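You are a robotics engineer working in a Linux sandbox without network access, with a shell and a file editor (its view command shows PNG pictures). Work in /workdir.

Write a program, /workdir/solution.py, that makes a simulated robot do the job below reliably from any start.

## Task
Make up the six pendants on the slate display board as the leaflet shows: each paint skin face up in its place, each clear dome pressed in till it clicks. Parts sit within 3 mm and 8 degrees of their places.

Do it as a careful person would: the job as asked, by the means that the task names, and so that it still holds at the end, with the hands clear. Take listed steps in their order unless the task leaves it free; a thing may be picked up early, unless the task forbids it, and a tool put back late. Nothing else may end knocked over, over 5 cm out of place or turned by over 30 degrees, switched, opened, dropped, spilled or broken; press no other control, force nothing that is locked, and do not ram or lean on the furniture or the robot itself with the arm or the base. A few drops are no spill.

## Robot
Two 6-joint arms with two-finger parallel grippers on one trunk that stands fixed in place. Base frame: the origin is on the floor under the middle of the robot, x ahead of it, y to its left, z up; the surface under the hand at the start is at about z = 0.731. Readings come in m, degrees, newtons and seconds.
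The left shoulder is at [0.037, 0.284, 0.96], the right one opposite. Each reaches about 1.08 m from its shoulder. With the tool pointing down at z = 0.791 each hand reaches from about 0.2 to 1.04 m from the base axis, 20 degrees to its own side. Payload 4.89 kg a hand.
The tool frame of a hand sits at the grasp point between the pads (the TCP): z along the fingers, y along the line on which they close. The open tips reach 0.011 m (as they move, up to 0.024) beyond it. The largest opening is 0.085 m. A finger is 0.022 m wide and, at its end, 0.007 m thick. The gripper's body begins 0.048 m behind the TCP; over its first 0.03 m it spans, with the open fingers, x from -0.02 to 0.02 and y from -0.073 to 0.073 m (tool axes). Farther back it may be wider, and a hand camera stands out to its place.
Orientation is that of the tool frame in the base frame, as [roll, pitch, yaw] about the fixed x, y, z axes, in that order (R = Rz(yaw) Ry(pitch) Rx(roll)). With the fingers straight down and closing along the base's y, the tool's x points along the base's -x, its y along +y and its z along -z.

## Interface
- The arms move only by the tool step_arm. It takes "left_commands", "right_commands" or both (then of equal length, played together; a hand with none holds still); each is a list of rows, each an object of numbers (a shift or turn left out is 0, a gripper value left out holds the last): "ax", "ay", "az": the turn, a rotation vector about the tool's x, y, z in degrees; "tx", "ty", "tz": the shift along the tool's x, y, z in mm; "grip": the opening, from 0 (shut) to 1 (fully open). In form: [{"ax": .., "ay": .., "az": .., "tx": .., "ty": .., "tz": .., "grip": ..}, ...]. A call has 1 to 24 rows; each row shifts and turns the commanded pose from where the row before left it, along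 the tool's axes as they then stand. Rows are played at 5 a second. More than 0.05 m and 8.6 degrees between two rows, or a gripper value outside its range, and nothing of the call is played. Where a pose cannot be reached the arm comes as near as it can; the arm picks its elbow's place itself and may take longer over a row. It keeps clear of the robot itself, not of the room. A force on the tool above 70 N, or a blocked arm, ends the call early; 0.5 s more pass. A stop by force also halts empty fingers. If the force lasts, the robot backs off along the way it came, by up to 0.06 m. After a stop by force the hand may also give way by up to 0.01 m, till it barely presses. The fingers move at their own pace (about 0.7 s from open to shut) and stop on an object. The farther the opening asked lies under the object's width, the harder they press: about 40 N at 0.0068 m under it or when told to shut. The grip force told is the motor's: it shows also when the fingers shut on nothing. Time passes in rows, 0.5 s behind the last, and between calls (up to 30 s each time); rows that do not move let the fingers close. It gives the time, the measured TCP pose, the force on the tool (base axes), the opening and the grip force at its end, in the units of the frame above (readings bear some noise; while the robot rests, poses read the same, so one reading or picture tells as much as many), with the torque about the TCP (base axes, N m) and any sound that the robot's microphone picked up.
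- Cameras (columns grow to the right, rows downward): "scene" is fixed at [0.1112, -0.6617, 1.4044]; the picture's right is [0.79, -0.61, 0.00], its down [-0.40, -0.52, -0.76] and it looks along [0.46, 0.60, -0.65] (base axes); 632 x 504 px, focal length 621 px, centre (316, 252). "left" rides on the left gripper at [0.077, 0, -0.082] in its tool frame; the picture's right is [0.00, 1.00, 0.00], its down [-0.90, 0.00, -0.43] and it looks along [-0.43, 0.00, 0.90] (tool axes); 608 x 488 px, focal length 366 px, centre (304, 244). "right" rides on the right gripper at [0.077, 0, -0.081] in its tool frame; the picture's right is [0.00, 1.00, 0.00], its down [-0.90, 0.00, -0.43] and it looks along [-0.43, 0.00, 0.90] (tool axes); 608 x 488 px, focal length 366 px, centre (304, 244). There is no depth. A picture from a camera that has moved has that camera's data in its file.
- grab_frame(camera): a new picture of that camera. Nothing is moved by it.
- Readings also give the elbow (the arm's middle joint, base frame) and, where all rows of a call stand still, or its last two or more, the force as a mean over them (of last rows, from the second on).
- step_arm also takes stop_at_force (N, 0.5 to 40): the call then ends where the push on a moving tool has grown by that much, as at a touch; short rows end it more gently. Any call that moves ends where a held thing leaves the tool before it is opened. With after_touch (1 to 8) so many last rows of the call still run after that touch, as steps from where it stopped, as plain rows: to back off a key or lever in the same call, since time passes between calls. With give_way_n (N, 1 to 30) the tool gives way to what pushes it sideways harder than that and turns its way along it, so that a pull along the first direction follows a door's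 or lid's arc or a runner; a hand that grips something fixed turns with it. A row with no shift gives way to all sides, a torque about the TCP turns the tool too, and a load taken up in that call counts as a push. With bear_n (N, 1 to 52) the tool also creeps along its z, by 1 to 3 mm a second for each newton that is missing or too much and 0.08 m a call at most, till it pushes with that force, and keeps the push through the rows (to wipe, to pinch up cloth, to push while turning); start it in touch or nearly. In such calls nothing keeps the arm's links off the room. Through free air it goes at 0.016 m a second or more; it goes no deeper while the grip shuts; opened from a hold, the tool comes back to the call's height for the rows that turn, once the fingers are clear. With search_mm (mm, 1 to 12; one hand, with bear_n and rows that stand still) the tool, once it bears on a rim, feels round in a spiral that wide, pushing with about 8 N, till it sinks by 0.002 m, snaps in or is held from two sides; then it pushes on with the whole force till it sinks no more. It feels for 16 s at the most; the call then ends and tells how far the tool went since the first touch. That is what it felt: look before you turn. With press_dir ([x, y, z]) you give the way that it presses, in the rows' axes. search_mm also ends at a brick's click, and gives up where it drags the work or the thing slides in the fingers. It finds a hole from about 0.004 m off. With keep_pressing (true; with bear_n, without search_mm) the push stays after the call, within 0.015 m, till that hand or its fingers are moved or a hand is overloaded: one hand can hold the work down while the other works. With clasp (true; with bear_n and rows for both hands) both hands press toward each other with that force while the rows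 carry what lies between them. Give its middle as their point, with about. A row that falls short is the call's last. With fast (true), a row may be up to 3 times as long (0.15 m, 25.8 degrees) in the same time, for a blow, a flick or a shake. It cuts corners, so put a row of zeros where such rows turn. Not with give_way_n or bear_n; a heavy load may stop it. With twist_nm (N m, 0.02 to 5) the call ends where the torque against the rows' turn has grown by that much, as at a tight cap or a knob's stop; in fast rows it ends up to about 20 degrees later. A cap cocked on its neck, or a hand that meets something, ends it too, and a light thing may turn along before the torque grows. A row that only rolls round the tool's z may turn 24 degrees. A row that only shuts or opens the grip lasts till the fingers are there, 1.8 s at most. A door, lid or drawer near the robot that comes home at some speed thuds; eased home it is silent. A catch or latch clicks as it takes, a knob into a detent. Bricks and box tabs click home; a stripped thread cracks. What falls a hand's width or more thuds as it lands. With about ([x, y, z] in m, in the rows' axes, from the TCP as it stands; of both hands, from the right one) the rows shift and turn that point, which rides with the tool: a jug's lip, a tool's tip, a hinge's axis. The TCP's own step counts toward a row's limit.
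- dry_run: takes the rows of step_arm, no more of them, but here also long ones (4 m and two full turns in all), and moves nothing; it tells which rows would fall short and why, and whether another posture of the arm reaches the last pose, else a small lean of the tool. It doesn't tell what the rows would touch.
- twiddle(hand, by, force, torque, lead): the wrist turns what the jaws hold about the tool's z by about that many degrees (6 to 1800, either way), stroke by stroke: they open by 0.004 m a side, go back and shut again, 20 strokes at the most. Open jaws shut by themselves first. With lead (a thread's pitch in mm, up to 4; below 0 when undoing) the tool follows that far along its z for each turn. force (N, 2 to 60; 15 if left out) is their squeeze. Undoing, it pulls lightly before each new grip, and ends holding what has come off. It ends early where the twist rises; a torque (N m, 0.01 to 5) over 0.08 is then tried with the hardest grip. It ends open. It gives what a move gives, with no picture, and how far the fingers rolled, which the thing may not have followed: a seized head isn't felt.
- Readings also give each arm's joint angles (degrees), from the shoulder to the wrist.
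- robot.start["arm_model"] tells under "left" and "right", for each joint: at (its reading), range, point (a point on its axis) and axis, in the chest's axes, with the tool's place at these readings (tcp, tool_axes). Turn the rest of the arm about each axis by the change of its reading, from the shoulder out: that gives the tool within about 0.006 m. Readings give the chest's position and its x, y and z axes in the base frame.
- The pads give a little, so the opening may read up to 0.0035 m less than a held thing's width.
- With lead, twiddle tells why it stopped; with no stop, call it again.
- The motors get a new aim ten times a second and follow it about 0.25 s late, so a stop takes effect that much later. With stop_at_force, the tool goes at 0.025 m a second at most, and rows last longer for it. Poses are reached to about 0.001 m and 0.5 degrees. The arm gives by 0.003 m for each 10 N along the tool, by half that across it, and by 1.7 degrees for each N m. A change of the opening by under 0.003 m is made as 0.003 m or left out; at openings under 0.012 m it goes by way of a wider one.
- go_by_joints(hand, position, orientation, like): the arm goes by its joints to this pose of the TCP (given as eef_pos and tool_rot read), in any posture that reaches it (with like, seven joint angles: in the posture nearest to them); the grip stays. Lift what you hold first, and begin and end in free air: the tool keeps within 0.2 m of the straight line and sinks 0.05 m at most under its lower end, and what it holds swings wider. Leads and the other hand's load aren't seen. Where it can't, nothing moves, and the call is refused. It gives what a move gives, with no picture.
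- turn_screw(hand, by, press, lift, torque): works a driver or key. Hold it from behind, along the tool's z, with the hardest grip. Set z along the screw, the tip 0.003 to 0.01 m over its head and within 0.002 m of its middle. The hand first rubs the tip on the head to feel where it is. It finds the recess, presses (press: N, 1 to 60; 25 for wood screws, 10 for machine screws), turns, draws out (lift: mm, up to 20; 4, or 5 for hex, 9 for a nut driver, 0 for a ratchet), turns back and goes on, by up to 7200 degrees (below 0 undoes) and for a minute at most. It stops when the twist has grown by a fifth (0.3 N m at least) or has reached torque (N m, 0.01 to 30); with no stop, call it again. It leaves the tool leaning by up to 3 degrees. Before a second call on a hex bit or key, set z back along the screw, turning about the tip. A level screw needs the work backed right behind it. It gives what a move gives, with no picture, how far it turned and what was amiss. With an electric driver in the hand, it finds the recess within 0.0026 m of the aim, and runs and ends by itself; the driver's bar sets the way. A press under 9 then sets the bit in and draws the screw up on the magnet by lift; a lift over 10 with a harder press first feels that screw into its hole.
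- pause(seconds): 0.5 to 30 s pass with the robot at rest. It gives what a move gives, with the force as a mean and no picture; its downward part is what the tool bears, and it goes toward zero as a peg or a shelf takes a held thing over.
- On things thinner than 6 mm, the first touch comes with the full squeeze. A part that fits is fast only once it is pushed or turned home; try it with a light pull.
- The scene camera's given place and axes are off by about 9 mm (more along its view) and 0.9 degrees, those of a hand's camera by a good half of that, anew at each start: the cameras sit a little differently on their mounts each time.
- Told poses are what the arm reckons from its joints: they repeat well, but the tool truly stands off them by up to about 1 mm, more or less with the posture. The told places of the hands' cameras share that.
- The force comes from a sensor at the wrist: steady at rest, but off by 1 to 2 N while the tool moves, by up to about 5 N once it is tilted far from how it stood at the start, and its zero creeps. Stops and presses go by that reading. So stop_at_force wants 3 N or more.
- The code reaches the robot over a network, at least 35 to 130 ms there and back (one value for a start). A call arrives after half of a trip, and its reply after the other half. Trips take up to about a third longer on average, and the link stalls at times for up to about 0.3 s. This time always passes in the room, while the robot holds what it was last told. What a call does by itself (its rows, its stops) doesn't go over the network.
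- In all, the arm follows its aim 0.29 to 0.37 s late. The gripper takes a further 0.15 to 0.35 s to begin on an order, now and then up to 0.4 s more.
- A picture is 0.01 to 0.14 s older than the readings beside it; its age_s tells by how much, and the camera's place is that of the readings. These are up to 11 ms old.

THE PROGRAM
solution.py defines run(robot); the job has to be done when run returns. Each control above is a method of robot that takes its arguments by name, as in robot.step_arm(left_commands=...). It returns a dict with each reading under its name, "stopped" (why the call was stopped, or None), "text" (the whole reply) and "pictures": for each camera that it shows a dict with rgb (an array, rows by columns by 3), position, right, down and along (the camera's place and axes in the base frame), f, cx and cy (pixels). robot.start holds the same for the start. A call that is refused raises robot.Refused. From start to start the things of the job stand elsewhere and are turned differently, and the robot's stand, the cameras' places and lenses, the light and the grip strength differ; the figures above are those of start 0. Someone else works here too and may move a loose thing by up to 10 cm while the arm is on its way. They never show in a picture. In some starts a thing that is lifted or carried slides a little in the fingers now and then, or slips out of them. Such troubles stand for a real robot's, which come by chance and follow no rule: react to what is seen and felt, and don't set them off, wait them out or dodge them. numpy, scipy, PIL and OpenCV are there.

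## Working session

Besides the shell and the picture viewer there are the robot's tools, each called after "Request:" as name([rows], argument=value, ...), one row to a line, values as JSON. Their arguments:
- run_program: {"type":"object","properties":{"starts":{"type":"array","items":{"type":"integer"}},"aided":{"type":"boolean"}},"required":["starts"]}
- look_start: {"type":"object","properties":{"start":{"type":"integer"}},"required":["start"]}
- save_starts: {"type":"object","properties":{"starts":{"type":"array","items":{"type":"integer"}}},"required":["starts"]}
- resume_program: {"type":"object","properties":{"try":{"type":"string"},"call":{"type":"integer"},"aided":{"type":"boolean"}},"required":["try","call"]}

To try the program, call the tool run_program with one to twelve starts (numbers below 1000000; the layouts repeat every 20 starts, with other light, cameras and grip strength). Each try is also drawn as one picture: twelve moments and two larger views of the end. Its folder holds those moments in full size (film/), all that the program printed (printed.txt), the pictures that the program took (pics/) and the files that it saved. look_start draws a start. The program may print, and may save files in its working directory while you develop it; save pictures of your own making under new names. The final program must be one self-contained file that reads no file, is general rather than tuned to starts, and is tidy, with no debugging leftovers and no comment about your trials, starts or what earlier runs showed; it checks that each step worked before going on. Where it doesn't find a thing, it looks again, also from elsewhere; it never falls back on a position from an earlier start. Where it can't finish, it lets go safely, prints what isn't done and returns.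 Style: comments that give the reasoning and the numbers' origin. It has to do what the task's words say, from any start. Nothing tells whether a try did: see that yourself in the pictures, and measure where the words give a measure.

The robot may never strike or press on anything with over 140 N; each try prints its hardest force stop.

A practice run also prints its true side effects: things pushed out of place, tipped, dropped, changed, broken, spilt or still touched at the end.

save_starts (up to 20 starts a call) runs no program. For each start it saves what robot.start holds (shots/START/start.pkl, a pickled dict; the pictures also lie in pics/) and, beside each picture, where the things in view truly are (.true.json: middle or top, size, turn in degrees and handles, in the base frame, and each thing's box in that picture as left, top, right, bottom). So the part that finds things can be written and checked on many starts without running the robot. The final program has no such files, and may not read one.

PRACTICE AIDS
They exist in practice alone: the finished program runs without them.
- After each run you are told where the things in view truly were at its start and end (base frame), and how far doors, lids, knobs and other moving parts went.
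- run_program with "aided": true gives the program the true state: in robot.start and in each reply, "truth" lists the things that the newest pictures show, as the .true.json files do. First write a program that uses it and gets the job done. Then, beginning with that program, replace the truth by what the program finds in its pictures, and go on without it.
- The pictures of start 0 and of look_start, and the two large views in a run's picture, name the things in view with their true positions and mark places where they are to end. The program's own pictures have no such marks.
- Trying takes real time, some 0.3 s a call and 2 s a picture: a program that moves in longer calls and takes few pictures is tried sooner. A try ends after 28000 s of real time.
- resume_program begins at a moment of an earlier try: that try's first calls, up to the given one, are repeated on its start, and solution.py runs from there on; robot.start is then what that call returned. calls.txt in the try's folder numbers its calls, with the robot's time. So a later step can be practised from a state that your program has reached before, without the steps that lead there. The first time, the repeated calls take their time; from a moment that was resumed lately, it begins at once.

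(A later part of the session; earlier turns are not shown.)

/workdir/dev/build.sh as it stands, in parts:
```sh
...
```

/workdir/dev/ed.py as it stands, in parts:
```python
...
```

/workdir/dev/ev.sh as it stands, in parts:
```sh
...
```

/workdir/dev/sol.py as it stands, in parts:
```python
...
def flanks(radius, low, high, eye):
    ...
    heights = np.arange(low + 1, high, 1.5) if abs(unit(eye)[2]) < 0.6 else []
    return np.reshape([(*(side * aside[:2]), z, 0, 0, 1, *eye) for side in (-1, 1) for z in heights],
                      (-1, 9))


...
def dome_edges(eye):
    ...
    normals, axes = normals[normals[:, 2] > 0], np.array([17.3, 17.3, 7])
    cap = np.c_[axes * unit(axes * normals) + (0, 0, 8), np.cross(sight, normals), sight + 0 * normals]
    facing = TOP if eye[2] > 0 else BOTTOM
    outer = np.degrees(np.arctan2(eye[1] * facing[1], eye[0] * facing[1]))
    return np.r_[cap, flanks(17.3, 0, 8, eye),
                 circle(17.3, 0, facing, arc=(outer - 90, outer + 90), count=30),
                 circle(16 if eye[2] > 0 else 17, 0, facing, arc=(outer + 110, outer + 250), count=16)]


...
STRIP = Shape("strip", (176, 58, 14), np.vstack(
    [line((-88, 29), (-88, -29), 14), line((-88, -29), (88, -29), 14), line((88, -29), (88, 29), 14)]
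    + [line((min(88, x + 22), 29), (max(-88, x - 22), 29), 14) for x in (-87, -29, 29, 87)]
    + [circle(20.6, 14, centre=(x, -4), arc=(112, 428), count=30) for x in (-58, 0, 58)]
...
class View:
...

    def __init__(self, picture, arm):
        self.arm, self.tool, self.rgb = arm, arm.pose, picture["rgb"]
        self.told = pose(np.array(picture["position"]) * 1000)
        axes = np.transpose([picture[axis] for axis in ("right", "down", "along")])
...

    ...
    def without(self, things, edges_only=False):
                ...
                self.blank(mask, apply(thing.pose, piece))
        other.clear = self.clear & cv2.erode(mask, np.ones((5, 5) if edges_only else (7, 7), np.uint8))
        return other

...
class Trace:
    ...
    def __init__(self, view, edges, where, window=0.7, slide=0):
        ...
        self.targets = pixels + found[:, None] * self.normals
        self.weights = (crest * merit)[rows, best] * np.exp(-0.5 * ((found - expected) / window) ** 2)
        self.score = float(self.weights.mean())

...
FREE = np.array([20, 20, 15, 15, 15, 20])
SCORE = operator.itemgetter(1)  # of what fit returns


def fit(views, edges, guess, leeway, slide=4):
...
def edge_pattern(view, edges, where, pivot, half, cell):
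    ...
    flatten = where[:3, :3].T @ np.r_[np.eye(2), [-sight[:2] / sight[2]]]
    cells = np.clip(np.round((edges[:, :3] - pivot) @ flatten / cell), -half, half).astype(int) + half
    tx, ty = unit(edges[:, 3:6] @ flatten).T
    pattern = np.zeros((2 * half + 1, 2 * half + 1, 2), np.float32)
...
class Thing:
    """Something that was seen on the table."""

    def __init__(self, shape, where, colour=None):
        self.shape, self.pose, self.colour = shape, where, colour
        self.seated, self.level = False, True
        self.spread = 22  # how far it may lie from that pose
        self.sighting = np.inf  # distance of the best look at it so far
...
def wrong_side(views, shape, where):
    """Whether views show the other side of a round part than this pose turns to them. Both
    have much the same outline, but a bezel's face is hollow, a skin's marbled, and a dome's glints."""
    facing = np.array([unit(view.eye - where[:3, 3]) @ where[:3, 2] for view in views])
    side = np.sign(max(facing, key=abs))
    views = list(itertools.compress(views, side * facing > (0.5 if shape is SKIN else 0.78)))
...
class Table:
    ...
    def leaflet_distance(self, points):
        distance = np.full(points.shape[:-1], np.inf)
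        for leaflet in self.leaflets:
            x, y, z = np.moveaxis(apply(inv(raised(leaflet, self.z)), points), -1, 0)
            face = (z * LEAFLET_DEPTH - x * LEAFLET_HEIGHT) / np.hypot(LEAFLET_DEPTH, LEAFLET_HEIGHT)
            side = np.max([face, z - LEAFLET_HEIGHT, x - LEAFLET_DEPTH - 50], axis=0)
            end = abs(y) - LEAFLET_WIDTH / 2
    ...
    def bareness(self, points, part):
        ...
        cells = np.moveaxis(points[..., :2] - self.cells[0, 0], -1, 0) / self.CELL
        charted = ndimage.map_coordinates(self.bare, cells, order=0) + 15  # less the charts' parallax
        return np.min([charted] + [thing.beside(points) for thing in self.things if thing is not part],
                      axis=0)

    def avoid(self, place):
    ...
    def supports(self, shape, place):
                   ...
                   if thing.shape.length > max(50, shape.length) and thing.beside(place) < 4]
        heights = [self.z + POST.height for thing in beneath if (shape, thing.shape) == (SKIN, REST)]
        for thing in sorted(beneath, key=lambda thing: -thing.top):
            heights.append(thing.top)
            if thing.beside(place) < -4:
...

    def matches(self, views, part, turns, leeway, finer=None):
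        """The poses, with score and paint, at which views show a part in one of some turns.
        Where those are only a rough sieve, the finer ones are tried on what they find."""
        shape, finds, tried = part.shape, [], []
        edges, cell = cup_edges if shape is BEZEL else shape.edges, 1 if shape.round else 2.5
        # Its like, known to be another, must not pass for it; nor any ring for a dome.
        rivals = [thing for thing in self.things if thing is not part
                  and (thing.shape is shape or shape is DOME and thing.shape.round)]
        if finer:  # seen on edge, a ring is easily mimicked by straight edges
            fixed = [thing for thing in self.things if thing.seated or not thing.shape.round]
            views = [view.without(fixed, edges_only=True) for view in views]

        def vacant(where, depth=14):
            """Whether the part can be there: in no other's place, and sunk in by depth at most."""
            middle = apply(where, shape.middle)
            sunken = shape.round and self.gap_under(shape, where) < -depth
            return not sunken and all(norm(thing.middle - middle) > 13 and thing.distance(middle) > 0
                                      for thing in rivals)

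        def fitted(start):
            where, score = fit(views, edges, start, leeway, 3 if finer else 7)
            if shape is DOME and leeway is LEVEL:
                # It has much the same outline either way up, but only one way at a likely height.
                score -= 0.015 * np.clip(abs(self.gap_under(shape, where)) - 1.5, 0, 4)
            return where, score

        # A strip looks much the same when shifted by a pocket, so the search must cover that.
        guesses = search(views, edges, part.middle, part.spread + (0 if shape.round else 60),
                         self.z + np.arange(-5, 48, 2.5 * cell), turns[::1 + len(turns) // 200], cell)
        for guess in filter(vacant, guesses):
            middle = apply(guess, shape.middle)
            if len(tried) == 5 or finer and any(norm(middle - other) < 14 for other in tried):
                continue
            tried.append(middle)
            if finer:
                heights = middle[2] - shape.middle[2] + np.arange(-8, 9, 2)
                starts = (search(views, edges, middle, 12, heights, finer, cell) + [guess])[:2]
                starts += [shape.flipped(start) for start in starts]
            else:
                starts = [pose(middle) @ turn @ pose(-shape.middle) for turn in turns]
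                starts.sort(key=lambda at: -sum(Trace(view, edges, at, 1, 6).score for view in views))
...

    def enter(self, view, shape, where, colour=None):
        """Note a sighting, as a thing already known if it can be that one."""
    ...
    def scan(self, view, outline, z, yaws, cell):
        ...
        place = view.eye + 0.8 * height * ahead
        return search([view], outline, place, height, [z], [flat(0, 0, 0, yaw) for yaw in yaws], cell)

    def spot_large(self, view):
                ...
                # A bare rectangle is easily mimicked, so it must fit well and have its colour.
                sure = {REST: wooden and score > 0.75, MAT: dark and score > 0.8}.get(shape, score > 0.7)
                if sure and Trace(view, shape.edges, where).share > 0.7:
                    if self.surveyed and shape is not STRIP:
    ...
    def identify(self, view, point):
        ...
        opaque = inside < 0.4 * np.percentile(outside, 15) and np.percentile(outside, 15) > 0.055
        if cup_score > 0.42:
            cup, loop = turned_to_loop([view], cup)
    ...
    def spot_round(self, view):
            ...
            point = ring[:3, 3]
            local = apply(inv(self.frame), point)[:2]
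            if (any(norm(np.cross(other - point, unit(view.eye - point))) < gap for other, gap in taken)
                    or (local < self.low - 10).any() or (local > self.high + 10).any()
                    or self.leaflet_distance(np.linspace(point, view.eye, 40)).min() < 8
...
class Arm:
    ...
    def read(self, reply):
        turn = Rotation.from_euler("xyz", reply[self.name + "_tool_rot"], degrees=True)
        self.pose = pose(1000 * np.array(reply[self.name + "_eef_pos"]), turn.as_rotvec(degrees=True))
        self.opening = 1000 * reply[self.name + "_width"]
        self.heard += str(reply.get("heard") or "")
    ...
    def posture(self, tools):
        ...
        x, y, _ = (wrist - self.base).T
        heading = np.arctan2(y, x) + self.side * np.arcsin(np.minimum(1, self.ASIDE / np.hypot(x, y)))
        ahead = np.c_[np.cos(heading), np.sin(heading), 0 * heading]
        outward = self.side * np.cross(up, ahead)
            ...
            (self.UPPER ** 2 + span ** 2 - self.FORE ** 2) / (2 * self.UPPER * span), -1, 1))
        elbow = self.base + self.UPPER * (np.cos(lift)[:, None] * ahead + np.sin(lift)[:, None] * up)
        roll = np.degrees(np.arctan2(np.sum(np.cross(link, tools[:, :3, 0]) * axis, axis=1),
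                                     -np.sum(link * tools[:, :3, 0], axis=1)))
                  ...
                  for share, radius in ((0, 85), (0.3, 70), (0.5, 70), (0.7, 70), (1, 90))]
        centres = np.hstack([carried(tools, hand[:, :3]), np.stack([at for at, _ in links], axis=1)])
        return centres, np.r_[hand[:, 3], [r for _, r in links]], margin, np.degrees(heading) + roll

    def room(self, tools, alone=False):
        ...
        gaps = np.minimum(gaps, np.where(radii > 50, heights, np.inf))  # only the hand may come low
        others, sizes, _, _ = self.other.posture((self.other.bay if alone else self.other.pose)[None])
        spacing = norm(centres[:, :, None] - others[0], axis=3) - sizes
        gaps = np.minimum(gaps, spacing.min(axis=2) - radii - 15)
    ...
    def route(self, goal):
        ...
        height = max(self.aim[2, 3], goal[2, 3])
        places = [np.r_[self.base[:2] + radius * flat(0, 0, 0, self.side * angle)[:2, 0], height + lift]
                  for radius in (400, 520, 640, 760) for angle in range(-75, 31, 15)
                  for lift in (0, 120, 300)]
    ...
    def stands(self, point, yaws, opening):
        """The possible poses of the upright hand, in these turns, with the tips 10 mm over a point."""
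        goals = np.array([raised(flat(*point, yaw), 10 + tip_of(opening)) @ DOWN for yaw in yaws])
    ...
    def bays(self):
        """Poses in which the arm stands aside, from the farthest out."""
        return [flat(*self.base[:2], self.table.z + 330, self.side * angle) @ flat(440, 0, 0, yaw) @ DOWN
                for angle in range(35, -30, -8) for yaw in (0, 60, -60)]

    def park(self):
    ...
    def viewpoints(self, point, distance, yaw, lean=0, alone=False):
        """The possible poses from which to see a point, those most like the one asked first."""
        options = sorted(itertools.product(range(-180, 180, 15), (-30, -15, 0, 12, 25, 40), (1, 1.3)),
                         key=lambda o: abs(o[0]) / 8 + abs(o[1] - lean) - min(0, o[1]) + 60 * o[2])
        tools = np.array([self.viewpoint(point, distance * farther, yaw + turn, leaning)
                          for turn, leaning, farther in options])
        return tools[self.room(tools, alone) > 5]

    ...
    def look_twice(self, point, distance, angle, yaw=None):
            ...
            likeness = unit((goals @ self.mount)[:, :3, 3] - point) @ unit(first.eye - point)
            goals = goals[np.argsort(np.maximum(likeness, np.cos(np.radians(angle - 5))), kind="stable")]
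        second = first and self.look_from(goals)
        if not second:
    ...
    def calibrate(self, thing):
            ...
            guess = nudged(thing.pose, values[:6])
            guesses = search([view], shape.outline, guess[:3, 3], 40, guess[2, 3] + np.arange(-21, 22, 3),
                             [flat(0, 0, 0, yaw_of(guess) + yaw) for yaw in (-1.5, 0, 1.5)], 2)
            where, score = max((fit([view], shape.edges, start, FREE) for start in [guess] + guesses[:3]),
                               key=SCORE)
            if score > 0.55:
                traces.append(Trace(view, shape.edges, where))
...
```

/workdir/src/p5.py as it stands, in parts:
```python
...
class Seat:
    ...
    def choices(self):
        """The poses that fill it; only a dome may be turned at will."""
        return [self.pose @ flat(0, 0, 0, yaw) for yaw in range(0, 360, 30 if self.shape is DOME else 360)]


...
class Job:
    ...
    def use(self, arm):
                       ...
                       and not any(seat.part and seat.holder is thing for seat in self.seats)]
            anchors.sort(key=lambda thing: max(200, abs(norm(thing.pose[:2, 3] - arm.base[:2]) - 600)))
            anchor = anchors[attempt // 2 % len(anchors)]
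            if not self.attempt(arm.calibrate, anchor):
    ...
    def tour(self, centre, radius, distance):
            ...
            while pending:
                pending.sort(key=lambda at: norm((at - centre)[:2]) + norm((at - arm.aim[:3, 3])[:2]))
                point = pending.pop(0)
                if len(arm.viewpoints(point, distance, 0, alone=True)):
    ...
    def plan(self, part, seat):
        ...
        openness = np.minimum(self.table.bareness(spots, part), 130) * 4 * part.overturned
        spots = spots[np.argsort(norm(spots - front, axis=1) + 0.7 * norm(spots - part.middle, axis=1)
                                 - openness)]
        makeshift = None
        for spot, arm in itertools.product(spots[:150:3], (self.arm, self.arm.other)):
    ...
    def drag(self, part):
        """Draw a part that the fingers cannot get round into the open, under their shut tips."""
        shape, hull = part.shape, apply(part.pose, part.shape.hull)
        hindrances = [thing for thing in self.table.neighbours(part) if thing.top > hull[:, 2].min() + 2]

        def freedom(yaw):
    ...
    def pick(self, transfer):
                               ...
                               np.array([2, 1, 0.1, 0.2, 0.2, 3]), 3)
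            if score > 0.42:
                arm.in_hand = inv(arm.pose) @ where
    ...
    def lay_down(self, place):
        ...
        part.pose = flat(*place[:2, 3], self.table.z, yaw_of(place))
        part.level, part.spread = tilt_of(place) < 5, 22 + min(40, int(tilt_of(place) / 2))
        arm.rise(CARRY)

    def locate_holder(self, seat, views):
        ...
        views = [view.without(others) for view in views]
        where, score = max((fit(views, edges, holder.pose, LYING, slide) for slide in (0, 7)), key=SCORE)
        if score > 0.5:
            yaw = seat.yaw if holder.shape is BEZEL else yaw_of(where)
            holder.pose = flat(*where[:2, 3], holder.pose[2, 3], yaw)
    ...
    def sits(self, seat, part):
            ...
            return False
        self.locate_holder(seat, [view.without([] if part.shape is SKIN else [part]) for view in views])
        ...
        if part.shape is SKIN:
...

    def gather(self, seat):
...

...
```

```bash
cd /workdir; rm -rf bak/src_025b; cp -r src bak/src_025b; cd dev; cat > e90.py <<'EOF'
from ed import *
# ---- p1
sub('p1','''    return np.reshape([(*(side * aside[:2]), z, 0, 0, 1, *eye) for side in (-1, 1) for z in heights],
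                      (-1, 9))''','''    samples = [(*(side * aside[:2]), z, 0, 0, 1, *eye) for side in (-1, 1) for z in heights]
    return np.reshape(samples, (-1, 9))''')
sub('p1','''    cap = np.c_[axes * unit(axes * normals) + (0, 0, 8), np.cross(sight, normals), sight + 0 * normals]
    facing = TOP if eye[2] > 0 else BOTTOM
''','''    cap = np.c_[axes * unit(axes * normals) + (0, 0, 8), np.cross(sight, normals),
                np.tile(sight, (len(normals), 1))]
    facing, far_radius = (TOP, 16) if eye[2] > 0 else (BOTTOM, 17)
''')
sub('p1','circle(16 if eye[2] > 0 else 17, 0, facing,','circle(far_radius, 0, facing,')
sub('p1','''    [line((-88, 29), (-88, -29), 14), line((-88, -29), (88, -29), 14), line((88, -29), (88, 29), 14)]
''','''    [line(CORNERS[i - 1] * (88, 29), CORNERS[i] * (88, 29), 14) for i in range(3)]
    # The fourth side is broken by the slots, which lead into the three pockets.
''')
# ---- p2
sub('p2','''        other.clear = self.clear & cv2.erode(mask, np.ones((5, 5) if edges_only else (7, 7), np.uint8))
''','''        margin = np.ones((5, 5) if edges_only else (7, 7), np.uint8)
        other.clear = self.clear & cv2.erode(mask, margin)
''')
sub('p2','''        self.weights = (crest * merit)[rows, best] * np.exp(-0.5 * ((found - expected) / window) ** 2)
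''','''        nearness = np.exp(-0.5 * ((found - expected) / window) ** 2)
        self.weights = (crest * merit)[rows, best] * nearness
''')
sub('p2','''    cells = np.clip(np.round((edges[:, :3] - pivot) @ flatten / cell), -half, half).astype(int) + half
''','''    cells = np.round((edges[:, :3] - pivot) @ flatten / cell).astype(int)
    cells = np.clip(cells, -half, half) + half
''')
sub('p2','''SCORE = operator.itemgetter(1)  # of what fit returns
''','''SCORE = operator.itemgetter(1)  # of what fit returns
CHANCE = 0.42  # the score that grain and clutter can reach; a thing in plain view has 0.7 or more
''')
sub('p2','''    def __init__(self, picture, arm):
        self.arm, self.tool, self.rgb = arm, arm.pose, picture["rgb"]
''','''    def __init__(self, picture, arm):
        self.arm, self.tool, self.rgb = arm, arm.pose, picture["rgb"]
''')
# ---- p3
sub('p3','''    """Whether views show the other side of a round part than this pose turns to them. Both
    have much the same outline, but a bezel's face is hollow, a skin's marbled, and a dome's glints."""
''','''    """Whether views show the other side of a round part than this pose turns to them.
    Both sides have much the same outline, but a bezel's face is hollow, a skin's marbled,
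    and a dome's glints. Only views that look at a side fairly squarely can tell."""
''')
sub('p3','''            face = (z * LEAFLET_DEPTH - x * LEAFLET_HEIGHT) / np.hypot(LEAFLET_DEPTH, LEAFLET_HEIGHT)
''','''            face = (z * LEAFLET_DEPTH - x * LEAFLET_HEIGHT) / slant
''')
sub('p3','''        distance = np.full(points.shape[:-1], np.inf)
''','''        distance = np.full(points.shape[:-1], np.inf)
        slant = np.hypot(LEAFLET_DEPTH, LEAFLET_HEIGHT)
''')
sub('p3','''        charted = ndimage.map_coordinates(self.bare, cells, order=0) + 15  # less the charts' parallax
        return np.min([charted] + [thing.beside(points) for thing in self.things if thing is not part],
                      axis=0)
''','''        # Seen at a slant, things hide some 15 mm of bare top behind them.
        charted = ndimage.map_coordinates(self.bare, cells, order=0) + 15
        listed = [thing.beside(points) for thing in self.things if thing is not part]
        return np.min([charted] + listed, axis=0)
''')
sub('p3','''        heights = [self.z + POST.height for thing in beneath if (shape, thing.shape) == (SKIN, REST)]
''','''        heights = [self.z + POST.height for thing in beneath
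                   if shape is SKIN and thing.shape is REST]
''')
cut('p3','    def matches(self, views, part, turns, leeway, finer=None):','    def enter(self','''    def matches(self, views, part, turns, leeway, finer=None):
        """The poses, with score and paint, at which views show a part in one of some turns.
        Where those are only a rough sieve, the finer ones are tried on what they find."""
        shape, finds, tried = part.shape, [], []
        edges = cup_edges if shape is BEZEL else shape.edges
        # Its like, known to be another, must not pass for it; nor any ring for a dome.
        rivals = [thing for thing in self.things if thing is not part
                  and (thing.shape is shape or shape is DOME and thing.shape.round)]
        if finer:  # seen on edge, a ring is easily mimicked by straight edges
            fixed = [thing for thing in self.things if thing.seated or not thing.shape.round]
            views = [view.without(fixed, edges_only=True) for view in views]

        def vacant(where, depth=14):
            """Whether the part can be there: in no other's place, and sunk in by depth at most."""
            middle = apply(where, shape.middle)
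            if shape.round and self.gap_under(shape, where) < -depth:
                return False
            return all(norm(thing.middle - middle) > 13 and thing.distance(middle) > 0
                       for thing in rivals)

        def promise(start):
            return sum(Trace(view, edges, start, 1, 6).score for view in views)

        def fitted(start):
            where, score = fit(views, edges, start, leeway, 3 if finer else 7)
            if shape is DOME and leeway is LEVEL:
                # It has much the same outline either way up, but only one way at a likely height.
                score -= 0.015 * np.clip(abs(self.gap_under(shape, where)) - 1.5, 0, 4)
            return where, score

        # A strip looks much the same when shifted by a pocket, so the search must cover that.
        spread, cell = (part.spread, 1) if shape.round else (part.spread + 60, 2.5)
        guesses = search(views, edges, part.middle, spread, self.z + np.arange(-5, 48, 2.5 * cell),
                         turns[::1 + len(turns) // 200], cell)
        for guess in filter(vacant, guesses):
            middle = apply(guess, shape.middle)
            if len(tried) == 5 or finer and any(norm(middle - other) < 14 for other in tried):
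                continue
            tried.append(middle)
            if finer:
                heights = middle[2] - shape.middle[2] + np.arange(-8, 9, 2)
                starts = (search(views, edges, middle, 12, heights, finer, cell) + [guess])[:2]
                starts += [shape.flipped(start) for start in starts]
            else:
                starts = [pose(middle) @ turn @ pose(-shape.middle) for turn in turns]
                starts = [guess] * (len(turns) > 4) + sorted(starts, key=promise, reverse=True)[:4]
            where, score = max(map(fitted, starts), key=SCORE)
            if shape.round and wrong_side(views, shape, where):
                other = fitted(shape.flipped(where))
                # In the hand's shadow a dome does not glint, so a much better outline prevails.
                shaded = shape is DOME and tilt_of(where) < 90 and other[1] < score - 0.15
                where, score = (where, score) if shaded else other
            paint = paint_of(views, where) if shape is SKIN else None
            if shape is BEZEL and score > CHANCE:
                where, loop = turned_to_loop(views, where)
                where = fit(views, BEZEL.edges, where, leeway, 0)[0]
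                score *= loop > 0.5 or abs(where[2, 2]) < 0.3  # on edge, it may hide its loop
            # Pockets are 4 deep; an empty one looks like the back of a part that lies deeper.
            possible = vacant(where, 9 if tilt_of(where) < 50 else 6.5)
            if possible and (paint or shape is not SKIN) and score > (0.5 if finer else CHANCE):
                finds.append((where, score - (paint != part.colour), paint))
        return finds

    def locate(self, views, part):
        """Measure a part in views from several sides; says whether it is there. Two views do
        for one that lies level or askew. One that stands on edge takes three."""
        shape, finds = part.shape, []
        for twin in self.all(shape) if part.level else []:
            if twin is not part and not twin.seated and twin.distance(part.middle) < 0:
                self.forget(twin)  # what overlaps it is the same part, listed twice
        if shape.round:
            groups = [(tilted((0, 180), 1), LEVEL), (tilted(range(10, 51, 10), 25), FREE),
                      (tilted((65, 90, 120, 150), 16), FREE,
                       tilted((64, 77, 105, 120, 135, 150), 25) + tilted((90,), 60))]
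        else:
            level = [flat(0, 0, 0, yaw_of(part.pose) + turn / 2)
                     for turn in range(-part.spread, part.spread, 6)]
            askew = [turn @ pose(turn=(roll, pitch, 0)) for roll in range(-36, 37, 12)
                     for pitch in (0, 4, -4, 8, -8) for turn in level]
            groups = [(level, LEVEL), (askew, FREE)]
        # With more freedom anything fits a little better, which must not count.
        for group, handicap in zip(groups[:len(views)], (0, 0.06, 0.06)):
            if all(score < 0.72 - handicap for _, score, _ in finds):
                finds += [(where, score - handicap, paint)
                          for where, score, paint in self.matches(views, part, *group)]
        if not finds:
            return False
        part.pose, _, part.colour = max(finds, key=SCORE)
        part.spread, part.sighting, part.level = Thing.SPREAD, 0, tilt_of(part.pose) < 3
        if shape.round:
            self.bed(part)
        return True

    def bed(self, part):
        """Decide whether a round part lies level. If so, what it lies on tells its height
        better than the views do."""
        shape = part.shape
        level = (flat(*part.middle, yaw_of(part.pose)) @ pose(turn=(0, 180 * part.overturned, 0))
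                 @ pose(-shape.middle))
        gap, slack = self.gap_under(shape, level), 1
        # Glass is measured roughly: among the pockets there is no telling, while
        # clear of all edges it can only lie level.
        if shape is DOME and any(strip.beside(part.middle) <= 0 for strip in self.all(STRIP)):
            slack = 0
        elif shape is DOME and all(thing is part or abs(thing.beside(part.middle)) > 18
                                   for thing in self.things):
            slack = 2.5
        part.level = tilt_of(inv(level) @ part.pose) < 5 * slack ** 2 and abs(gap) < 2 * slack
        if part.level:
            part.pose = raised(level, -gap)

''')
sub('p3','''    """Something that was seen on the table."""

''','''    """Something that was seen on the table."""

    SPREAD = 22  # how far off a place from one distant view may be

''')
sub('p3','self.spread = 22  # how far','self.spread = self.SPREAD  # how far')
sub('p3','''        return search([view], outline, place, height, [z], [flat(0, 0, 0, yaw) for yaw in yaws], cell)
''','''        turns = [flat(0, 0, 0, yaw) for yaw in yaws]
        return search([view], outline, place, height, [z], turns, cell)
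''')
sub('p3','''                sure = {REST: wooden and score > 0.75, MAT: dark and score > 0.8}.get(shape, score > 0.7)
                if sure and Trace''','''                plain = {REST: wooden and score > 0.75, MAT: dark and score > 0.8}
                if plain.get(shape, score > 0.7) and Trace''')
sub('p3','''            if (any(norm(np.cross(other - point, unit(view.eye - point))) < gap for other, gap in taken)
''','''            if (any(norm(np.cross(other - point, sight)) < gap for other, gap in taken)
''')
sub('p3','''            local = apply(inv(self.frame), point)[:2]
''','''            local, sight = apply(inv(self.frame), point)[:2], unit(view.eye - point)
''')
sub('p3','if cup_score > 0.42:','if cup_score > CHANCE:')
# ---- p4
sub('p4','''        self.pose = pose(1000 * np.array(reply[self.name + "_eef_pos"]), turn.as_rotvec(degrees=True))
''','''        place = 1000 * np.array(reply[self.name + "_eef_pos"])
        self.pose = pose(place, turn.as_rotvec(degrees=True))
''')
sub('p4','''        heading = np.arctan2(y, x) + self.side * np.arcsin(np.minimum(1, self.ASIDE / np.hypot(x, y)))
''','''        swing = np.arcsin(np.minimum(1, self.ASIDE / np.hypot(x, y)))
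        heading = np.arctan2(y, x) + self.side * swing
''')
sub('p4','''        elbow = self.base + self.UPPER * (np.cos(lift)[:, None] * ahead + np.sin(lift)[:, None] * up)
''','''        upper_arm = np.cos(lift)[:, None] * ahead + np.sin(lift)[:, None] * up
        elbow = self.base + self.UPPER * upper_arm
''')
sub('p4','''        centres = np.hstack([carried(tools, hand[:, :3]), np.stack([at for at, _ in links], axis=1)])
        return centres, np.r_[hand[:, 3], [r for _, r in links]], margin, np.degrees(heading) + roll
''','''        places, radii = zip(*links)
        centres = np.hstack([carried(tools, hand[:, :3]), np.stack(places, axis=1)])
        return centres, np.r_[hand[:, 3], radii], margin, np.degrees(heading) + roll
''')
sub('p4','''        others, sizes, _, _ = self.other.posture((self.other.bay if alone else self.other.pose)[None])
''','''        stance = self.other.bay if alone else self.other.pose
        others, sizes, _, _ = self.other.posture(stance[None])
''')
sub('p4','''        places = [np.r_[self.base[:2] + radius * flat(0, 0, 0, self.side * angle)[:2, 0], height + lift]
''','''        places = [apply(flat(*self.base[:2], height, self.side * angle), (radius, 0, lift))
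''')
sub('p4','''"""The possible poses of the upright hand, in these turns, with the tips 10 mm over a point."""''','''"""Possible poses of the upright hand, in these turns, with its tips 10 mm over a point."""''')
sub('p4','''        return [flat(*self.base[:2], self.table.z + 330, self.side * angle) @ flat(440, 0, 0, yaw) @ DOWN
''','''        return [flat(*self.base[:2], self.table.z + 330, self.side * angle)
                @ flat(440, 0, 0, yaw) @ DOWN
''')
sub('p4','''        options = sorted(itertools.product(range(-180, 180, 15), (-30, -15, 0, 12, 25, 40), (1, 1.3)),
                         key=lambda o: abs(o[0]) / 8 + abs(o[1] - lean) - min(0, o[1]) + 60 * o[2])
        tools = np.array([self.viewpoint(point, distance * farther, yaw + turn, leaning)
                          for turn, leaning, farther in options])
''','''        def unlikeness(option):
            turn, leaning, farther = option
            return abs(turn) / 8 + abs(leaning - lean) - min(0, leaning) + 60 * farther

        options = itertools.product(range(-180, 180, 15), (-30, -15, 0, 12, 25, 40), (1, 1.3))
        tools = np.array([self.viewpoint(point, distance * farther, yaw + turn, leaning)
                          for turn, leaning, farther in sorted(options, key=unlikeness)])
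''')
sub('p4','''            goals = goals[np.argsort(np.maximum(likeness, np.cos(np.radians(angle - 5))), kind="stable")]
''','''            enough = np.cos(np.radians(angle - 5))
            goals = goals[np.argsort(np.maximum(likeness, enough), kind="stable")]
''')
sub('p4','''            guesses = search([view], shape.outline, guess[:3, 3], 40, guess[2, 3] + np.arange(-21, 22, 3),
                             [flat(0, 0, 0, yaw_of(guess) + yaw) for yaw in (-1.5, 0, 1.5)], 2)
            where, score = max((fit([view], shape.edges, start, FREE) for start in [guess] + guesses[:3]),
                               key=SCORE)
''','''            turns = [flat(0, 0, 0, yaw_of(guess) + yaw) for yaw in (-1.5, 0, 1.5)]
            guesses = search([view], shape.outline, guess[:3, 3], 40,
                             guess[2, 3] + np.arange(-21, 22, 3), turns, 2)
            where, score = max((fit([view], shape.edges, start, FREE)
                                for start in [guess] + guesses[:3]), key=SCORE)
''')
# ---- p5
sub('p5','''        return [self.pose @ flat(0, 0, 0, yaw) for yaw in range(0, 360, 30 if self.shape is DOME else 360)]
''','''        yaws = range(0, 360, 30) if self.shape is DOME else [0]
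        return [self.pose @ flat(0, 0, 0, yaw) for yaw in yaws]
''')
sub('p5','''            anchors.sort(key=lambda thing: max(200, abs(norm(thing.pose[:2, 3] - arm.base[:2]) - 600)))
''','''            # The hand gets round all that lies 400 to 800 mm from the shoulder.
            anchors.sort(key=lambda thing: max(200, abs(apart(thing.pose, pose(arm.base)) - 600)))
''')
sub('p5','''                pending.sort(key=lambda at: norm((at - centre)[:2]) + norm((at - arm.aim[:3, 3])[:2]))
''','''                pending.sort(key=lambda at: norm((at - centre)[:2]) + apart(pose(at), arm.aim))
''')
sub('p5','''        spots = spots[np.argsort(norm(spots - front, axis=1) + 0.7 * norm(spots - part.middle, axis=1)
                                 - openness)]
''','''        detour = norm(spots - front, axis=1) + 0.7 * norm(spots - part.middle, axis=1)
        spots = spots[np.argsort(detour - openness)]
''')
sub('p5','''        shape, hull = part.shape, apply(part.pose, part.shape.hull)
        hindrances = [thing for thing in self.table.neighbours(part) if thing.top > hull[:, 2].min() + 2]
''','''        hull = apply(part.pose, part.shape.hull)
        hindrances = [thing for thing in self.table.neighbours(part)
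                      if thing.top > hull[:, 2].min() + 2]
        if any(thing.shape is BEZEL and thing.distance(hull).max() < 1.5 for thing in hindrances):
            raise Trouble("the part lies deep in a bezel, where the fingers cannot move it")
''')
sub('p5','''        where, score = max((fit(views, edges, holder.pose, LYING, slide) for slide in (0, 7)), key=SCORE)
''','''        where, score = max((fit(views, edges, holder.pose, LYING, slide) for slide in (0, 7)),
                           key=SCORE)
''')
sub('p5','''        self.locate_holder(seat, [view.without([] if part.shape is SKIN else [part]) for view in views])
''','''        cover = [] if part.shape is SKIN else [part]  # a skin lies under the bezel's rim
        self.locate_holder(seat, [view.without(cover) for view in views])
''')
sub('p5','''        return norm(error[:2]) < 1.8 and error[2] < (1.8 if part.shape.round else 3) and norm(error[3:]) < 6
''','''        low = error[2] < (1.8 if part.shape.round else 3)  # on the rim it would be 4 or more
        return low and norm(error[:2]) < 1.8 and norm(error[3:]) < 6
''')
sub('p5','''        self.table.things = [part] + [thing for thing in self.table.things
                                      if thing.shape is not part.shape or apart(thing.pose, part.pose) > 12]
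''','''        for thing in self.table.all(part.shape):
            if apart(thing.pose, part.pose) <= 12:
                self.table.forget(thing)
        self.table.things.insert(0, part)
''')
sub('p5','''"""See to it that a part which has come down on its seat sits in it; says whether it does."""''','''"""Make a part that has come down on its seat sit in it; says whether it does."""''')
sub('p5','''            under = [other for other in self.seats[:index] if other.shape is SKIN and other.parent is seat.parent]
            if not seat.part and seat.tries < self.TRIES and all(other.part for other in under + [seat.parent]):
''','''            under = [seat.parent] + [other for other in self.seats[:index]
                                     if other.shape is SKIN and other.parent is seat.parent]
            if not seat.part and seat.tries < self.TRIES and all(other.part for other in under):
''')
sub('p5','''        """Run a step; says whether it went through."""
        try:
            step(*arguments)
        except (Trouble, self.robot.Refused) as trouble:''','''        """Run a step; says whether it went through. A picture with nothing usable in it can
        leave the numerics without data, which also only calls for another look."""
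        try:
            step(*arguments)
        except (Trouble, self.robot.Refused, cv2.error, ValueError) as trouble:''')
s=open('/workdir/src/p5.py').read();print(s.count('0.42'));open('/workdir/src/p5.py','w').write(s.replace('score > 0.42','score > CHANCE'))
sub('p5','''        part.level, part.spread = tilt_of(place) < 5, 22 + min(40, int(tilt_of(place) / 2))
''','''        part.level = tilt_of(place) < 5
        part.spread = Thing.SPREAD + min(40, int(tilt_of(place) / 2))  # tilted, it may tumble
''')
EOF
python e90.py; ./build.sh; python lint.py; awk 'length>100{print FILENAME":"FNR":"$0}' ../src/p[1-5].py; cat t57.py; cat t52.py
```

```text
2
undefined set() unused set()
from off import *
for r,i,V,tb,q,T in locs(*sys.argv[1:]):
    if r=='023207' and i>570 and i not in(592,596,624,642): continue
    t0=time.time();F=[];m0=Table.matches
    def m(*a): r=m0(*a);F.append(['%.2f t%.0f'%(s,tilt_of(w)) for w,s,_ in r]);return r
    Table.matches=m;ok=tb.locate(V,q);Table.matches=m0
    print(r,i,q.shape.name,ok,'tilt %.0f'%tilt_of(q.pose),q.level,F,'%.0fs'%(time.time()-t0),[(q.middle-t['c'],t['tilt']) for t in T if norm(t['c']-q.middle)<20 or t['tilt']>20],flush=True)
from off import *
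import collections
for name in sys.argv[1:]:
  C=collections.Counter();last=None
  for r,j,n,p,lv,a,b in cases(name):
    if last is not None and norm(p[:2]-last)<6: continue
    last=p[:2];v,tb=state(b);V=[state(a)[0],v];sh=SHAPES[name]
    q=min([t for t in tb.all(sh) if not t.seated],key=lambda t:norm(t.middle[:2]-p[:2]));q.pose=flat(p[0]+5,p[1]-4,p[2]);t0=time.time();ok=tb.locate(V,q)
    T=[t['tilt'] for t in trues(b,name) if norm(t['c'][:2]-p[:2])<15]
    good=ok and q.level and not q.overturned and lv;C[good]+=1
    if not good: print(name,r,j,'was t%.0f'%p[4],lv,'now',ok,'t%.0f'%tilt_of(q.pose),q.level,'true',T,'%.1fs'%(time.time()-t0),flush=True)
  print(name,C)
```

```bash
cd /workdir/dev; (timeout 500 python t57.py 025 | cut -c1-170) ; ./build.sh src/dbg.py src/x_drop.py; df -h /workdir | tail -1; du -sh ../runs
```

```text
025203 37 strip False tilt 0 True [[], []] 10s []
025203 87 bezel True tilt 1 False [['0.76 t1']] 0s []
025203 151 dome True tilt 18 False [['0.48 t0'], ['0.59 t18']] 4s []
025205 48 bezel True tilt 0 True [['0.89 t0']] 1s [(array([ 0.1 , -0.66,  0.82]), 0)]
025206 56 bezel True tilt 6 False [['0.84 t6']] 0s [(array([ 0.17, -0.22, -0.96]), 6)]
025206 58 bezel True tilt 6 False [['0.77 t6']] 1s [(array([-0.17, -0.12, -0.4 ]), 6)]
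025206 61 bezel True tilt 6 False [['0.80 t6']] 0s [(array([-0.12, -0.13, -0.08]), 6)]
025206 95 bezel True tilt 0 True [['0.89 t0']] 1s [(array([ 0.16, -0.06, -0.68]), 0)]
025206 138 skin True tilt 6 False [['0.65 t2', '0.46 t0'], ['0.73 t6']] 4s []
025206 145 skin True tilt 6 False [['0.65 t3'], ['0.74 t6']] 3s []
025206 147 dome True tilt 21 False [['0.47 t0'], ['0.72 t21']] 4s [(array([0.17, 1.34, 1.28]), 20)]
025206 169 dome True tilt 0 True [['0.69 t1']] 0s [(array([-0.1 ,  0.11, -0.18]), 0)]
025208 47 bezel False tilt 0 True [[], []] 6s []
025208 109 skin True tilt 6 False [['0.63 t2', '0.44 t1'], ['0.69 t6']] 4s []
025208 132 dome True tilt 14 False [['0.44 t0'], ['0.59 t14']] 4s []
025208 157 dome True tilt 14 False [['0.60 t2'], ['0.69 t14']] 4s []
025209 63 bezel True tilt 0 False [['0.82 t0']] 1s []
025209 73 bezel True tilt 0 True [['0.80 t1']] 1s [(array([-0.27, -0.44,  0.61]), 0)]
025209 126 skin True tilt 0 True [['0.82 t1']] 1s [(array([-0.07,  0.64, -0.39]), 0)]
025212 42 bezel True tilt 0 False [['0.76 t0']] 0s []
025212 54 bezel True tilt 5 False [['0.73 t5']] 0s [(array([-0.32,  0.52, -1.38]), 6)]
025212 152 dome True tilt 0 True [['0.53 t1'], ['0.60 t7'], []] 43s [(array([-0.23, -0.09,  0.1 ]), 0)]
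025214 42 bezel True tilt 5 False [['0.84 t5']] 0s [(array([-0.52, -0.03, -1.17]), 6)]
025214 44 bezel True tilt 5 False [['0.79 t5']] 1s [(array([-0.32,  0.05, -1.53]), 6)]
025214 47 bezel True tilt 5 False [['0.70 t5']] 1s [(array([-0.46,  0.  , -1.85]), 6)]
025214 62 bezel False tilt 0 True [[], []] 7s []
025214 142 dome True tilt 17 False [['0.57 t4'], ['0.68 t17']] 4s []
025214 157 dome True tilt 14 False [['0.59 t1', '0.59 t2'], ['0.75 t14']] 4s []
025214 180 dome True tilt 16 False [['0.52 t1'], ['0.70 t16']] 4s [(array([-0.73, -0.34,  1.05]), 12)]
025216 33 strip True tilt 0 True [['0.92 t0', '0.66 t0', '0.62 t0']] 2s [(array([ 1.19, -0.42, -0.07]), 0)]
025216 66 bezel True tilt 0 False [['0.73 t0']] 0s []
025216 151 dome True tilt 0 True [['0.44 t1'], ['0.63 t8']] 4s []
025217 68 bezel False tilt 0 True [[], []] 7s []
025217 90 bezel True tilt 0 False [['0.86 t0']] 1s []
025217 190 dome True tilt 12 False [['0.47 t3'], ['0.58 t12', '0.56 t18']] 4s []
025218 49 bezel True tilt 0 False [['0.85 t0']] 0s []
025218 126 dome True tilt 17 False [['0.46 t2', '0.52 t2'], ['0.64 t17']] 4s []
025219 132 dome True tilt 17 False [['0.58 t1'], ['0.76 t17']] 4s []
/dev/vda        252G   18G   64G  22% /
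15G	../runs
```

Request:
run_program(starts=[221], aided=true)

```text
start 221: the program ran to its end; ended at 3175 s after 1515 calls; force stops 0; side effects: none; picture: runs/026_start221/film.png
truly, at the start (base frame, m): slate display board middle [0.503, 0.082, 0.746], turned 98.0 degrees; display strip middle [0.297, 0.064, 0.744], turned -93.0 degrees; display strip middle [0.531, 0.325, 0.744], turned -87.0 degrees; pendant bezel middle [0.268, 0.233, 0.743], turned -43.0 degrees; red paint skin disc middle [0.568, -0.128, 0.758], turned -95.0 degrees; pendant bezel middle [0.443, 0.265, 0.743], turned 76.0 degrees; yellow paint skin disc middle [0.558, -0.251, 0.758], turned -95.0 degrees; pendant bezel middle [0.35, 0.217, 0.743], turned 58.0 degrees; green paint skin disc middle [0.506, -0.123, 0.758], turned -95.0 degrees; pendant bezel middle [0.447, 0.44, 0.743], turned 90.0 degrees; blue paint skin disc middle [0.497, -0.246, 0.758], turned -95.0 degrees; pendant bezel middle [0.297, 0.344, 0.743], turned -45.0 degrees; purple paint skin disc middle [0.501, -0.185, 0.758], turned -95.0 degrees; pendant bezel middle [0.66, 0.279, 0.743], turned 14.0 degrees; pink paint skin disc middle [0.563, -0.189, 0.758], turned -95.0 degrees; clear dome middle [0.362, 0.041, 0.745], turned -108.0 degrees
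truly, at the end (base frame, m): 
Not done: yellow skin, dome of the yellow pendant, dome of the blue pendant
```

```bash
cd /workdir/dev; ./ev.sh 026 150 150
```

```text
== 026_start221
  76.6 PRINT #15 Trouble: the views of the board do not agree
 104.8 PRINT #23 Trouble: the views of the board do not agree
 241.1 INJECT strip
 245.3 PRINT #43 Trouble: the part has slipped out
 255.8 examine #44 (535.9 172.7 755.0 y-84.8 t0.3) level True TRUE d(-0.1 -1.3) foot755 y-85 t0
 314.4 INJECT strip
 318.2 PRINT #54 Trouble: the part has slipped out
 322.8 examine #55 (328.6 86.8 743.0 y-105.5 t12.3) level False TRUE d(1.6 -1.2) foot737 y-105 t12
 381.5 lay_down LAID (687.4 409.6 737.3 y-120.0 t0.0)
 449.8 INJECT bezel
 454.4 PRINT #70 Trouble: the part has slipped out
 463.4 examine #72 (486.4 212.6 737.3 y14.2 t0.0) level True TRUE d(0.2 0.3) foot737 y14 t0
 552.2 INJECT bezel
 556.6 PRINT #84 Trouble: the part has slipped out
 565.7 examine #86 (524.8 212.0 737.3 y6.3 t0.0) level True TRUE d(0.3 -0.2) foot737 y6 t0
 802.7 INJECT skin
 807.4 PRINT #124 Trouble: the part has slipped out
 815.4 examine #126 (524.8 106.9 770.0 y-79.1 t22.4) level False TRUE d(-0.2 -0.1) foot762 y-80 t21
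 874.9 lay_down LAID (344.9 170.2 737.3 y-90.0 t0.0)
 942.2 INJECT skin
 946.6 PRINT #141 Trouble: the part has slipped out
 966.9 examine #143 (539.1 -58.5 741.3 y-21.0 t180.0) level True TRUE d(-0.9 -0.5) foot737 y80 t180
 994.1 PRINT #146 Trouble: the arm fell short of its goal
1032.8 PRINT #150 Trouble: the fingers met something on the way down
1043.8 PRINT #152 Trouble: the arm fell short of its goal
1052.3 PRINT #154 Trouble: the arm fell short of its goal
1091.1 PRINT #158 Trouble: the fingers met something on the way down
1107.5 PRINT #160 Trouble: the fingers met something on the way down
1127.2 PRINT #162 Trouble: the fingers met something on the way down
1138.0 PRINT #164 Trouble: the arm fell short of its goal
1146.7 PRINT #166 Trouble: the arm fell short of its goal
1170.6 PRINT #168 Trouble: the fingers met something on the way down
1186.9 PRINT #170 Trouble: the fingers met something on the way down
1205.0 PRINT #172 Trouble: the fingers met something on the way down
1221.4 PRINT #174 Trouble: the fingers met something on the way down
1237.7 PRINT #176 Trouble: the fingers met something on the way down
1253.9 PRINT #178 Trouble: the fingers met something on the way down
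1277.7 INJECT skin
1281.8 PRINT #183 Trouble: the part has slipped out
1297.0 examine #185 (566.8 -36.7 737.3 y-85.0 t0.0) level True TRUE d(-0.2 0.3) foot737 y-83 t0
1377.1 INJECT skin
1381.7 PRINT #195 Trouble: the part has slipped out
1394.1 examine #197 (478.4 -50.0 737.3 y-96.0 t0.0) level True 
1469.1 INJECT skin
1472.8 PRINT #209 Trouble: the part has slipped out
1487.5 examine #211 (501.6 -62.3 737.3 y-79.0 t0.0) level True 
1497.6 PRINT #213 Trouble: the fingers met something on the way down
1565.1 INJECT skin
1568.6 PRINT #225 Trouble: the part has slipped out
1601.3 gather GATHERED
1648.6 gather GATHERED
1739.0 INJECT dome
1743.3 PRINT #245 Trouble: the part has slipped out
1767.4 examine #247 (469.9 -67.9 752.3 y180.0 t180.0) level True 
1806.3 PRINT #248 Trouble: the fingers met something on the way down
1860.7 lay_down LAID (382.2 308.9 752.9 y113.8 t65.0)
1884.9 examine #253 (393.8 305.4 737.3 y-0.0 t0.0) level True 
1949.1 INJECT dome
1954.3 PRINT #261 Trouble: the part has slipped out
1980.1 examine #263 (345.8 91.8 737.3 y180.0 t0.0) level True 
2080.0 gather GATHERED
2090.7 PRINT #267 Trouble: the part does not sit in its seat
2113.8 LOC3 dome 267 268 451 133 -173 None 22 False
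2123.6 PRINT #271 Trouble: the part is no longer where it was seen
2178.2 PRINT #276 Trouble: something lies on the seat
2193.3 lay_down LAID (371.1 80.2 737.3 y127.4 t0.2)
2232.2 INJECT dome
2235.8 PRINT #282 Trouble: the part has slipped out
2259.2 examine #284 (360.8 104.5 752.3 y-180.0 t180.0) level True 
2317.3 lay_down LAID (384.1 309.4 752.8 y32.4 t65.0)
2331.4 examine #288 (381.5 325.2 737.3 y-0.0 t0.0) level True 
2383.2 PRINT #292 Trouble: something lies on the seat
2398.3 lay_down LAID (463.7 225.3 737.3 y7.5 t0.2)
2461.0 PRINT #299 Trouble: something lies on the seat
2476.0 lay_down LAID (371.1 80.2 737.3 y7.2 t0.3)
2513.0 INJECT dome
2516.8 PRINT #305 Trouble: the part has slipped out
2550.7 LOC3 dome 305 306 480 144 -173 None 80 False
2582.7 PRINT #309 Trouble: the part is no longer where it was seen
2624.9 INJECT dome
2628.3 PRINT #313 Trouble: the part has slipped out
2648.4 examine #315 (368.8 70.5 737.3 y-0.0 t0.0) level True 
2708.8 PRINT #319 Trouble: something lies on the seat
2723.8 lay_down LAID (371.1 80.2 737.4 y7.8 t0.4)
2773.5 PRINT #326 Trouble: something lies on the seat
2788.6 lay_down LAID (371.1 80.2 737.3 y97.3 t0.1)
2847.4 PRINT #333 Trouble: something lies on the seat
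2848.5 INJECT dome
2852.3 PRINT #333 Trouble: the part has slipped out
2878.7 examine #336 (391.0 149.0 755.8 y-94.6 t132.2) level False 
2920.5 PRINT #337 Trouble: the fingers met something on the way down
2946.5 examine #339 (397.6 148.4 749.6 y-94.7 t50.1) level False 
2996.7 lay_down LAID (378.1 304.4 737.3 y-63.5 t0.1)
3016.4 PRINT #343 Trouble: the fingers met something on the way down
3126.4 lay_down LAID (384.3 368.9 752.8 y-36.5 t65.0)
3174.9 PRINT #356 Not done: yellow skin, dome of the yellow pendant, dome of the blue pendant
3174.9 END real 2707 cpu 699 pics 356
```

View /workdir/runs/026_start221/film.png

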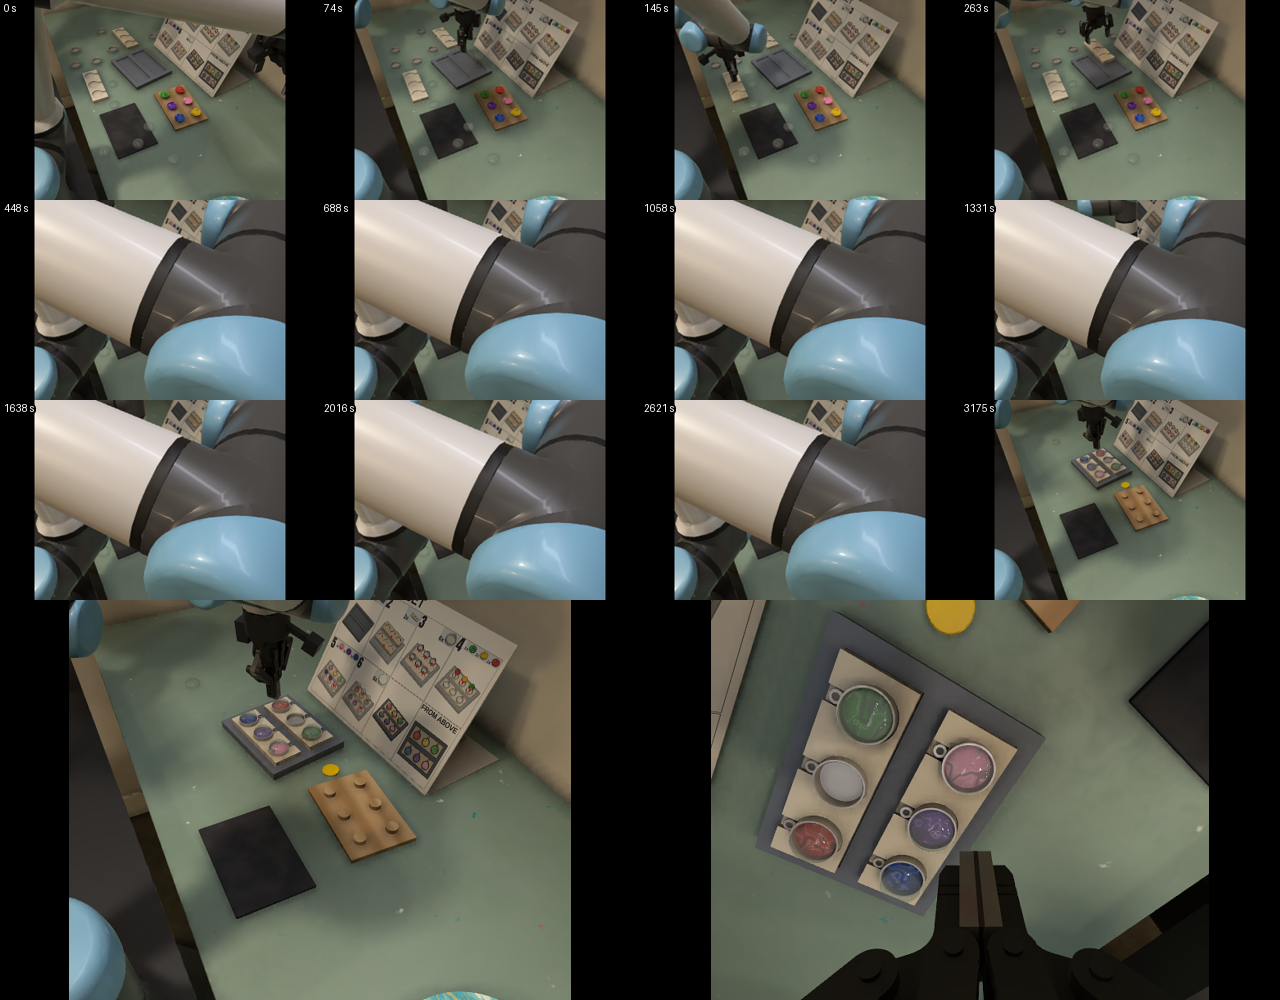

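```bash
cd /workdir/dev; cat lg.sh; ./lg.sh 026_start221 0 200 200 | head -20; echo; ./lg.sh 026_start221 940 1130 260; echo;  ./lg.sh 026_start221 1560 1670 200; echo; ./lg.sh 026_start221 2025 2215 200
```

```text
#!/bin/bash
# lg.sh run from to  (picture numbers)
awk -v a=$2 -v b=$3 '{if (match($0,/#[0-9]+/)) n=substr($0,RSTART+1,RLENGTH-1)+0; if (n>=a && n<=b) print}' /workdir/runs/$1/log.txt | cut -c1-${4:-165}
  76.6 PRINT #15 Trouble: the views of the board do not agree
 104.8 PRINT #23 Trouble: the views of the board do not agree
 143.8 lower touch True tips 20.9
 145.3 calibrate right [-4.89 -3.55 10.91  0.35 -0.02  0.33] on strip (296.7 63.5 737.3 y-93.4 t0.1) TRUE d(-0.3 -0.5) foot737 y-93 t0
 186.0 lower touch True tips 17.7
 187.4 calibrate left [-0.63 -1.06 -9.92  0.22  0.1   0.28] on board (503.0 81.6 737.0 y97.5 t0.1) TRUE d(-0.0 -0.4) foot737 y98 t0
 219.3 survey z 737.3 board(502,81) strip(297,64) mat(327,-190) strip(531,323) skin rest(531,-186) bezel(660,272) dome(326,-67) dome(362,42) bezel(355,213) blue(497,-243) bezel(449,264) purple(500,-18
 219.3 find === upper strip try 1 #39 (531.9 323.9 739.8 y-87.7 t0.4)
 226.0 examine #40 (531.5 324.4 736.9 y-87.6 t0.1) level True TRUE d(0.5 -0.6) foot737 y-87 t0
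 226.0 pick left cost 0.1 open 72 tool (531.5 324.4 762.6 y-87.6 t179.9) -> (542.0 86.8 776.0 y-82.4 t180.0)
 237.4 lower touch False tips 10.1
 241.1 picked #42 (531.1 324.7 736.9 y-87.6 t0.0) 0.88 (531.5 324.7 736.9 y-87.6 t0.1) 0.89 TRUE d(-0.5 -0.3) foot737 y-87 t0
 241.1 INJECT strip
 243.6 read None injected F[0.2, -0.1, -0.1]
 245.3 PRINT #43 Trouble: the part has slipped out
 245.3 find === upper strip try 2 #43 (536.7 131.6 747.3 y-82.2 t0.0)
 255.8 LOC2 strip 43 44 537 132 -82 None 80 True
 255.8 examine #44 (535.9 172.7 755.0 y-84.8 t0.3) level True TRUE d(-0.1 -1.3) foot755 y-85 t0
 255.8 pick right cost 0.1 open 72 tool (535.8 172.8 780.7 y-84.8 t179.7) -> (542.0 86.0 776.0 y-82.4 t180.0)
 272.4 lower touch False tips 27.7
```

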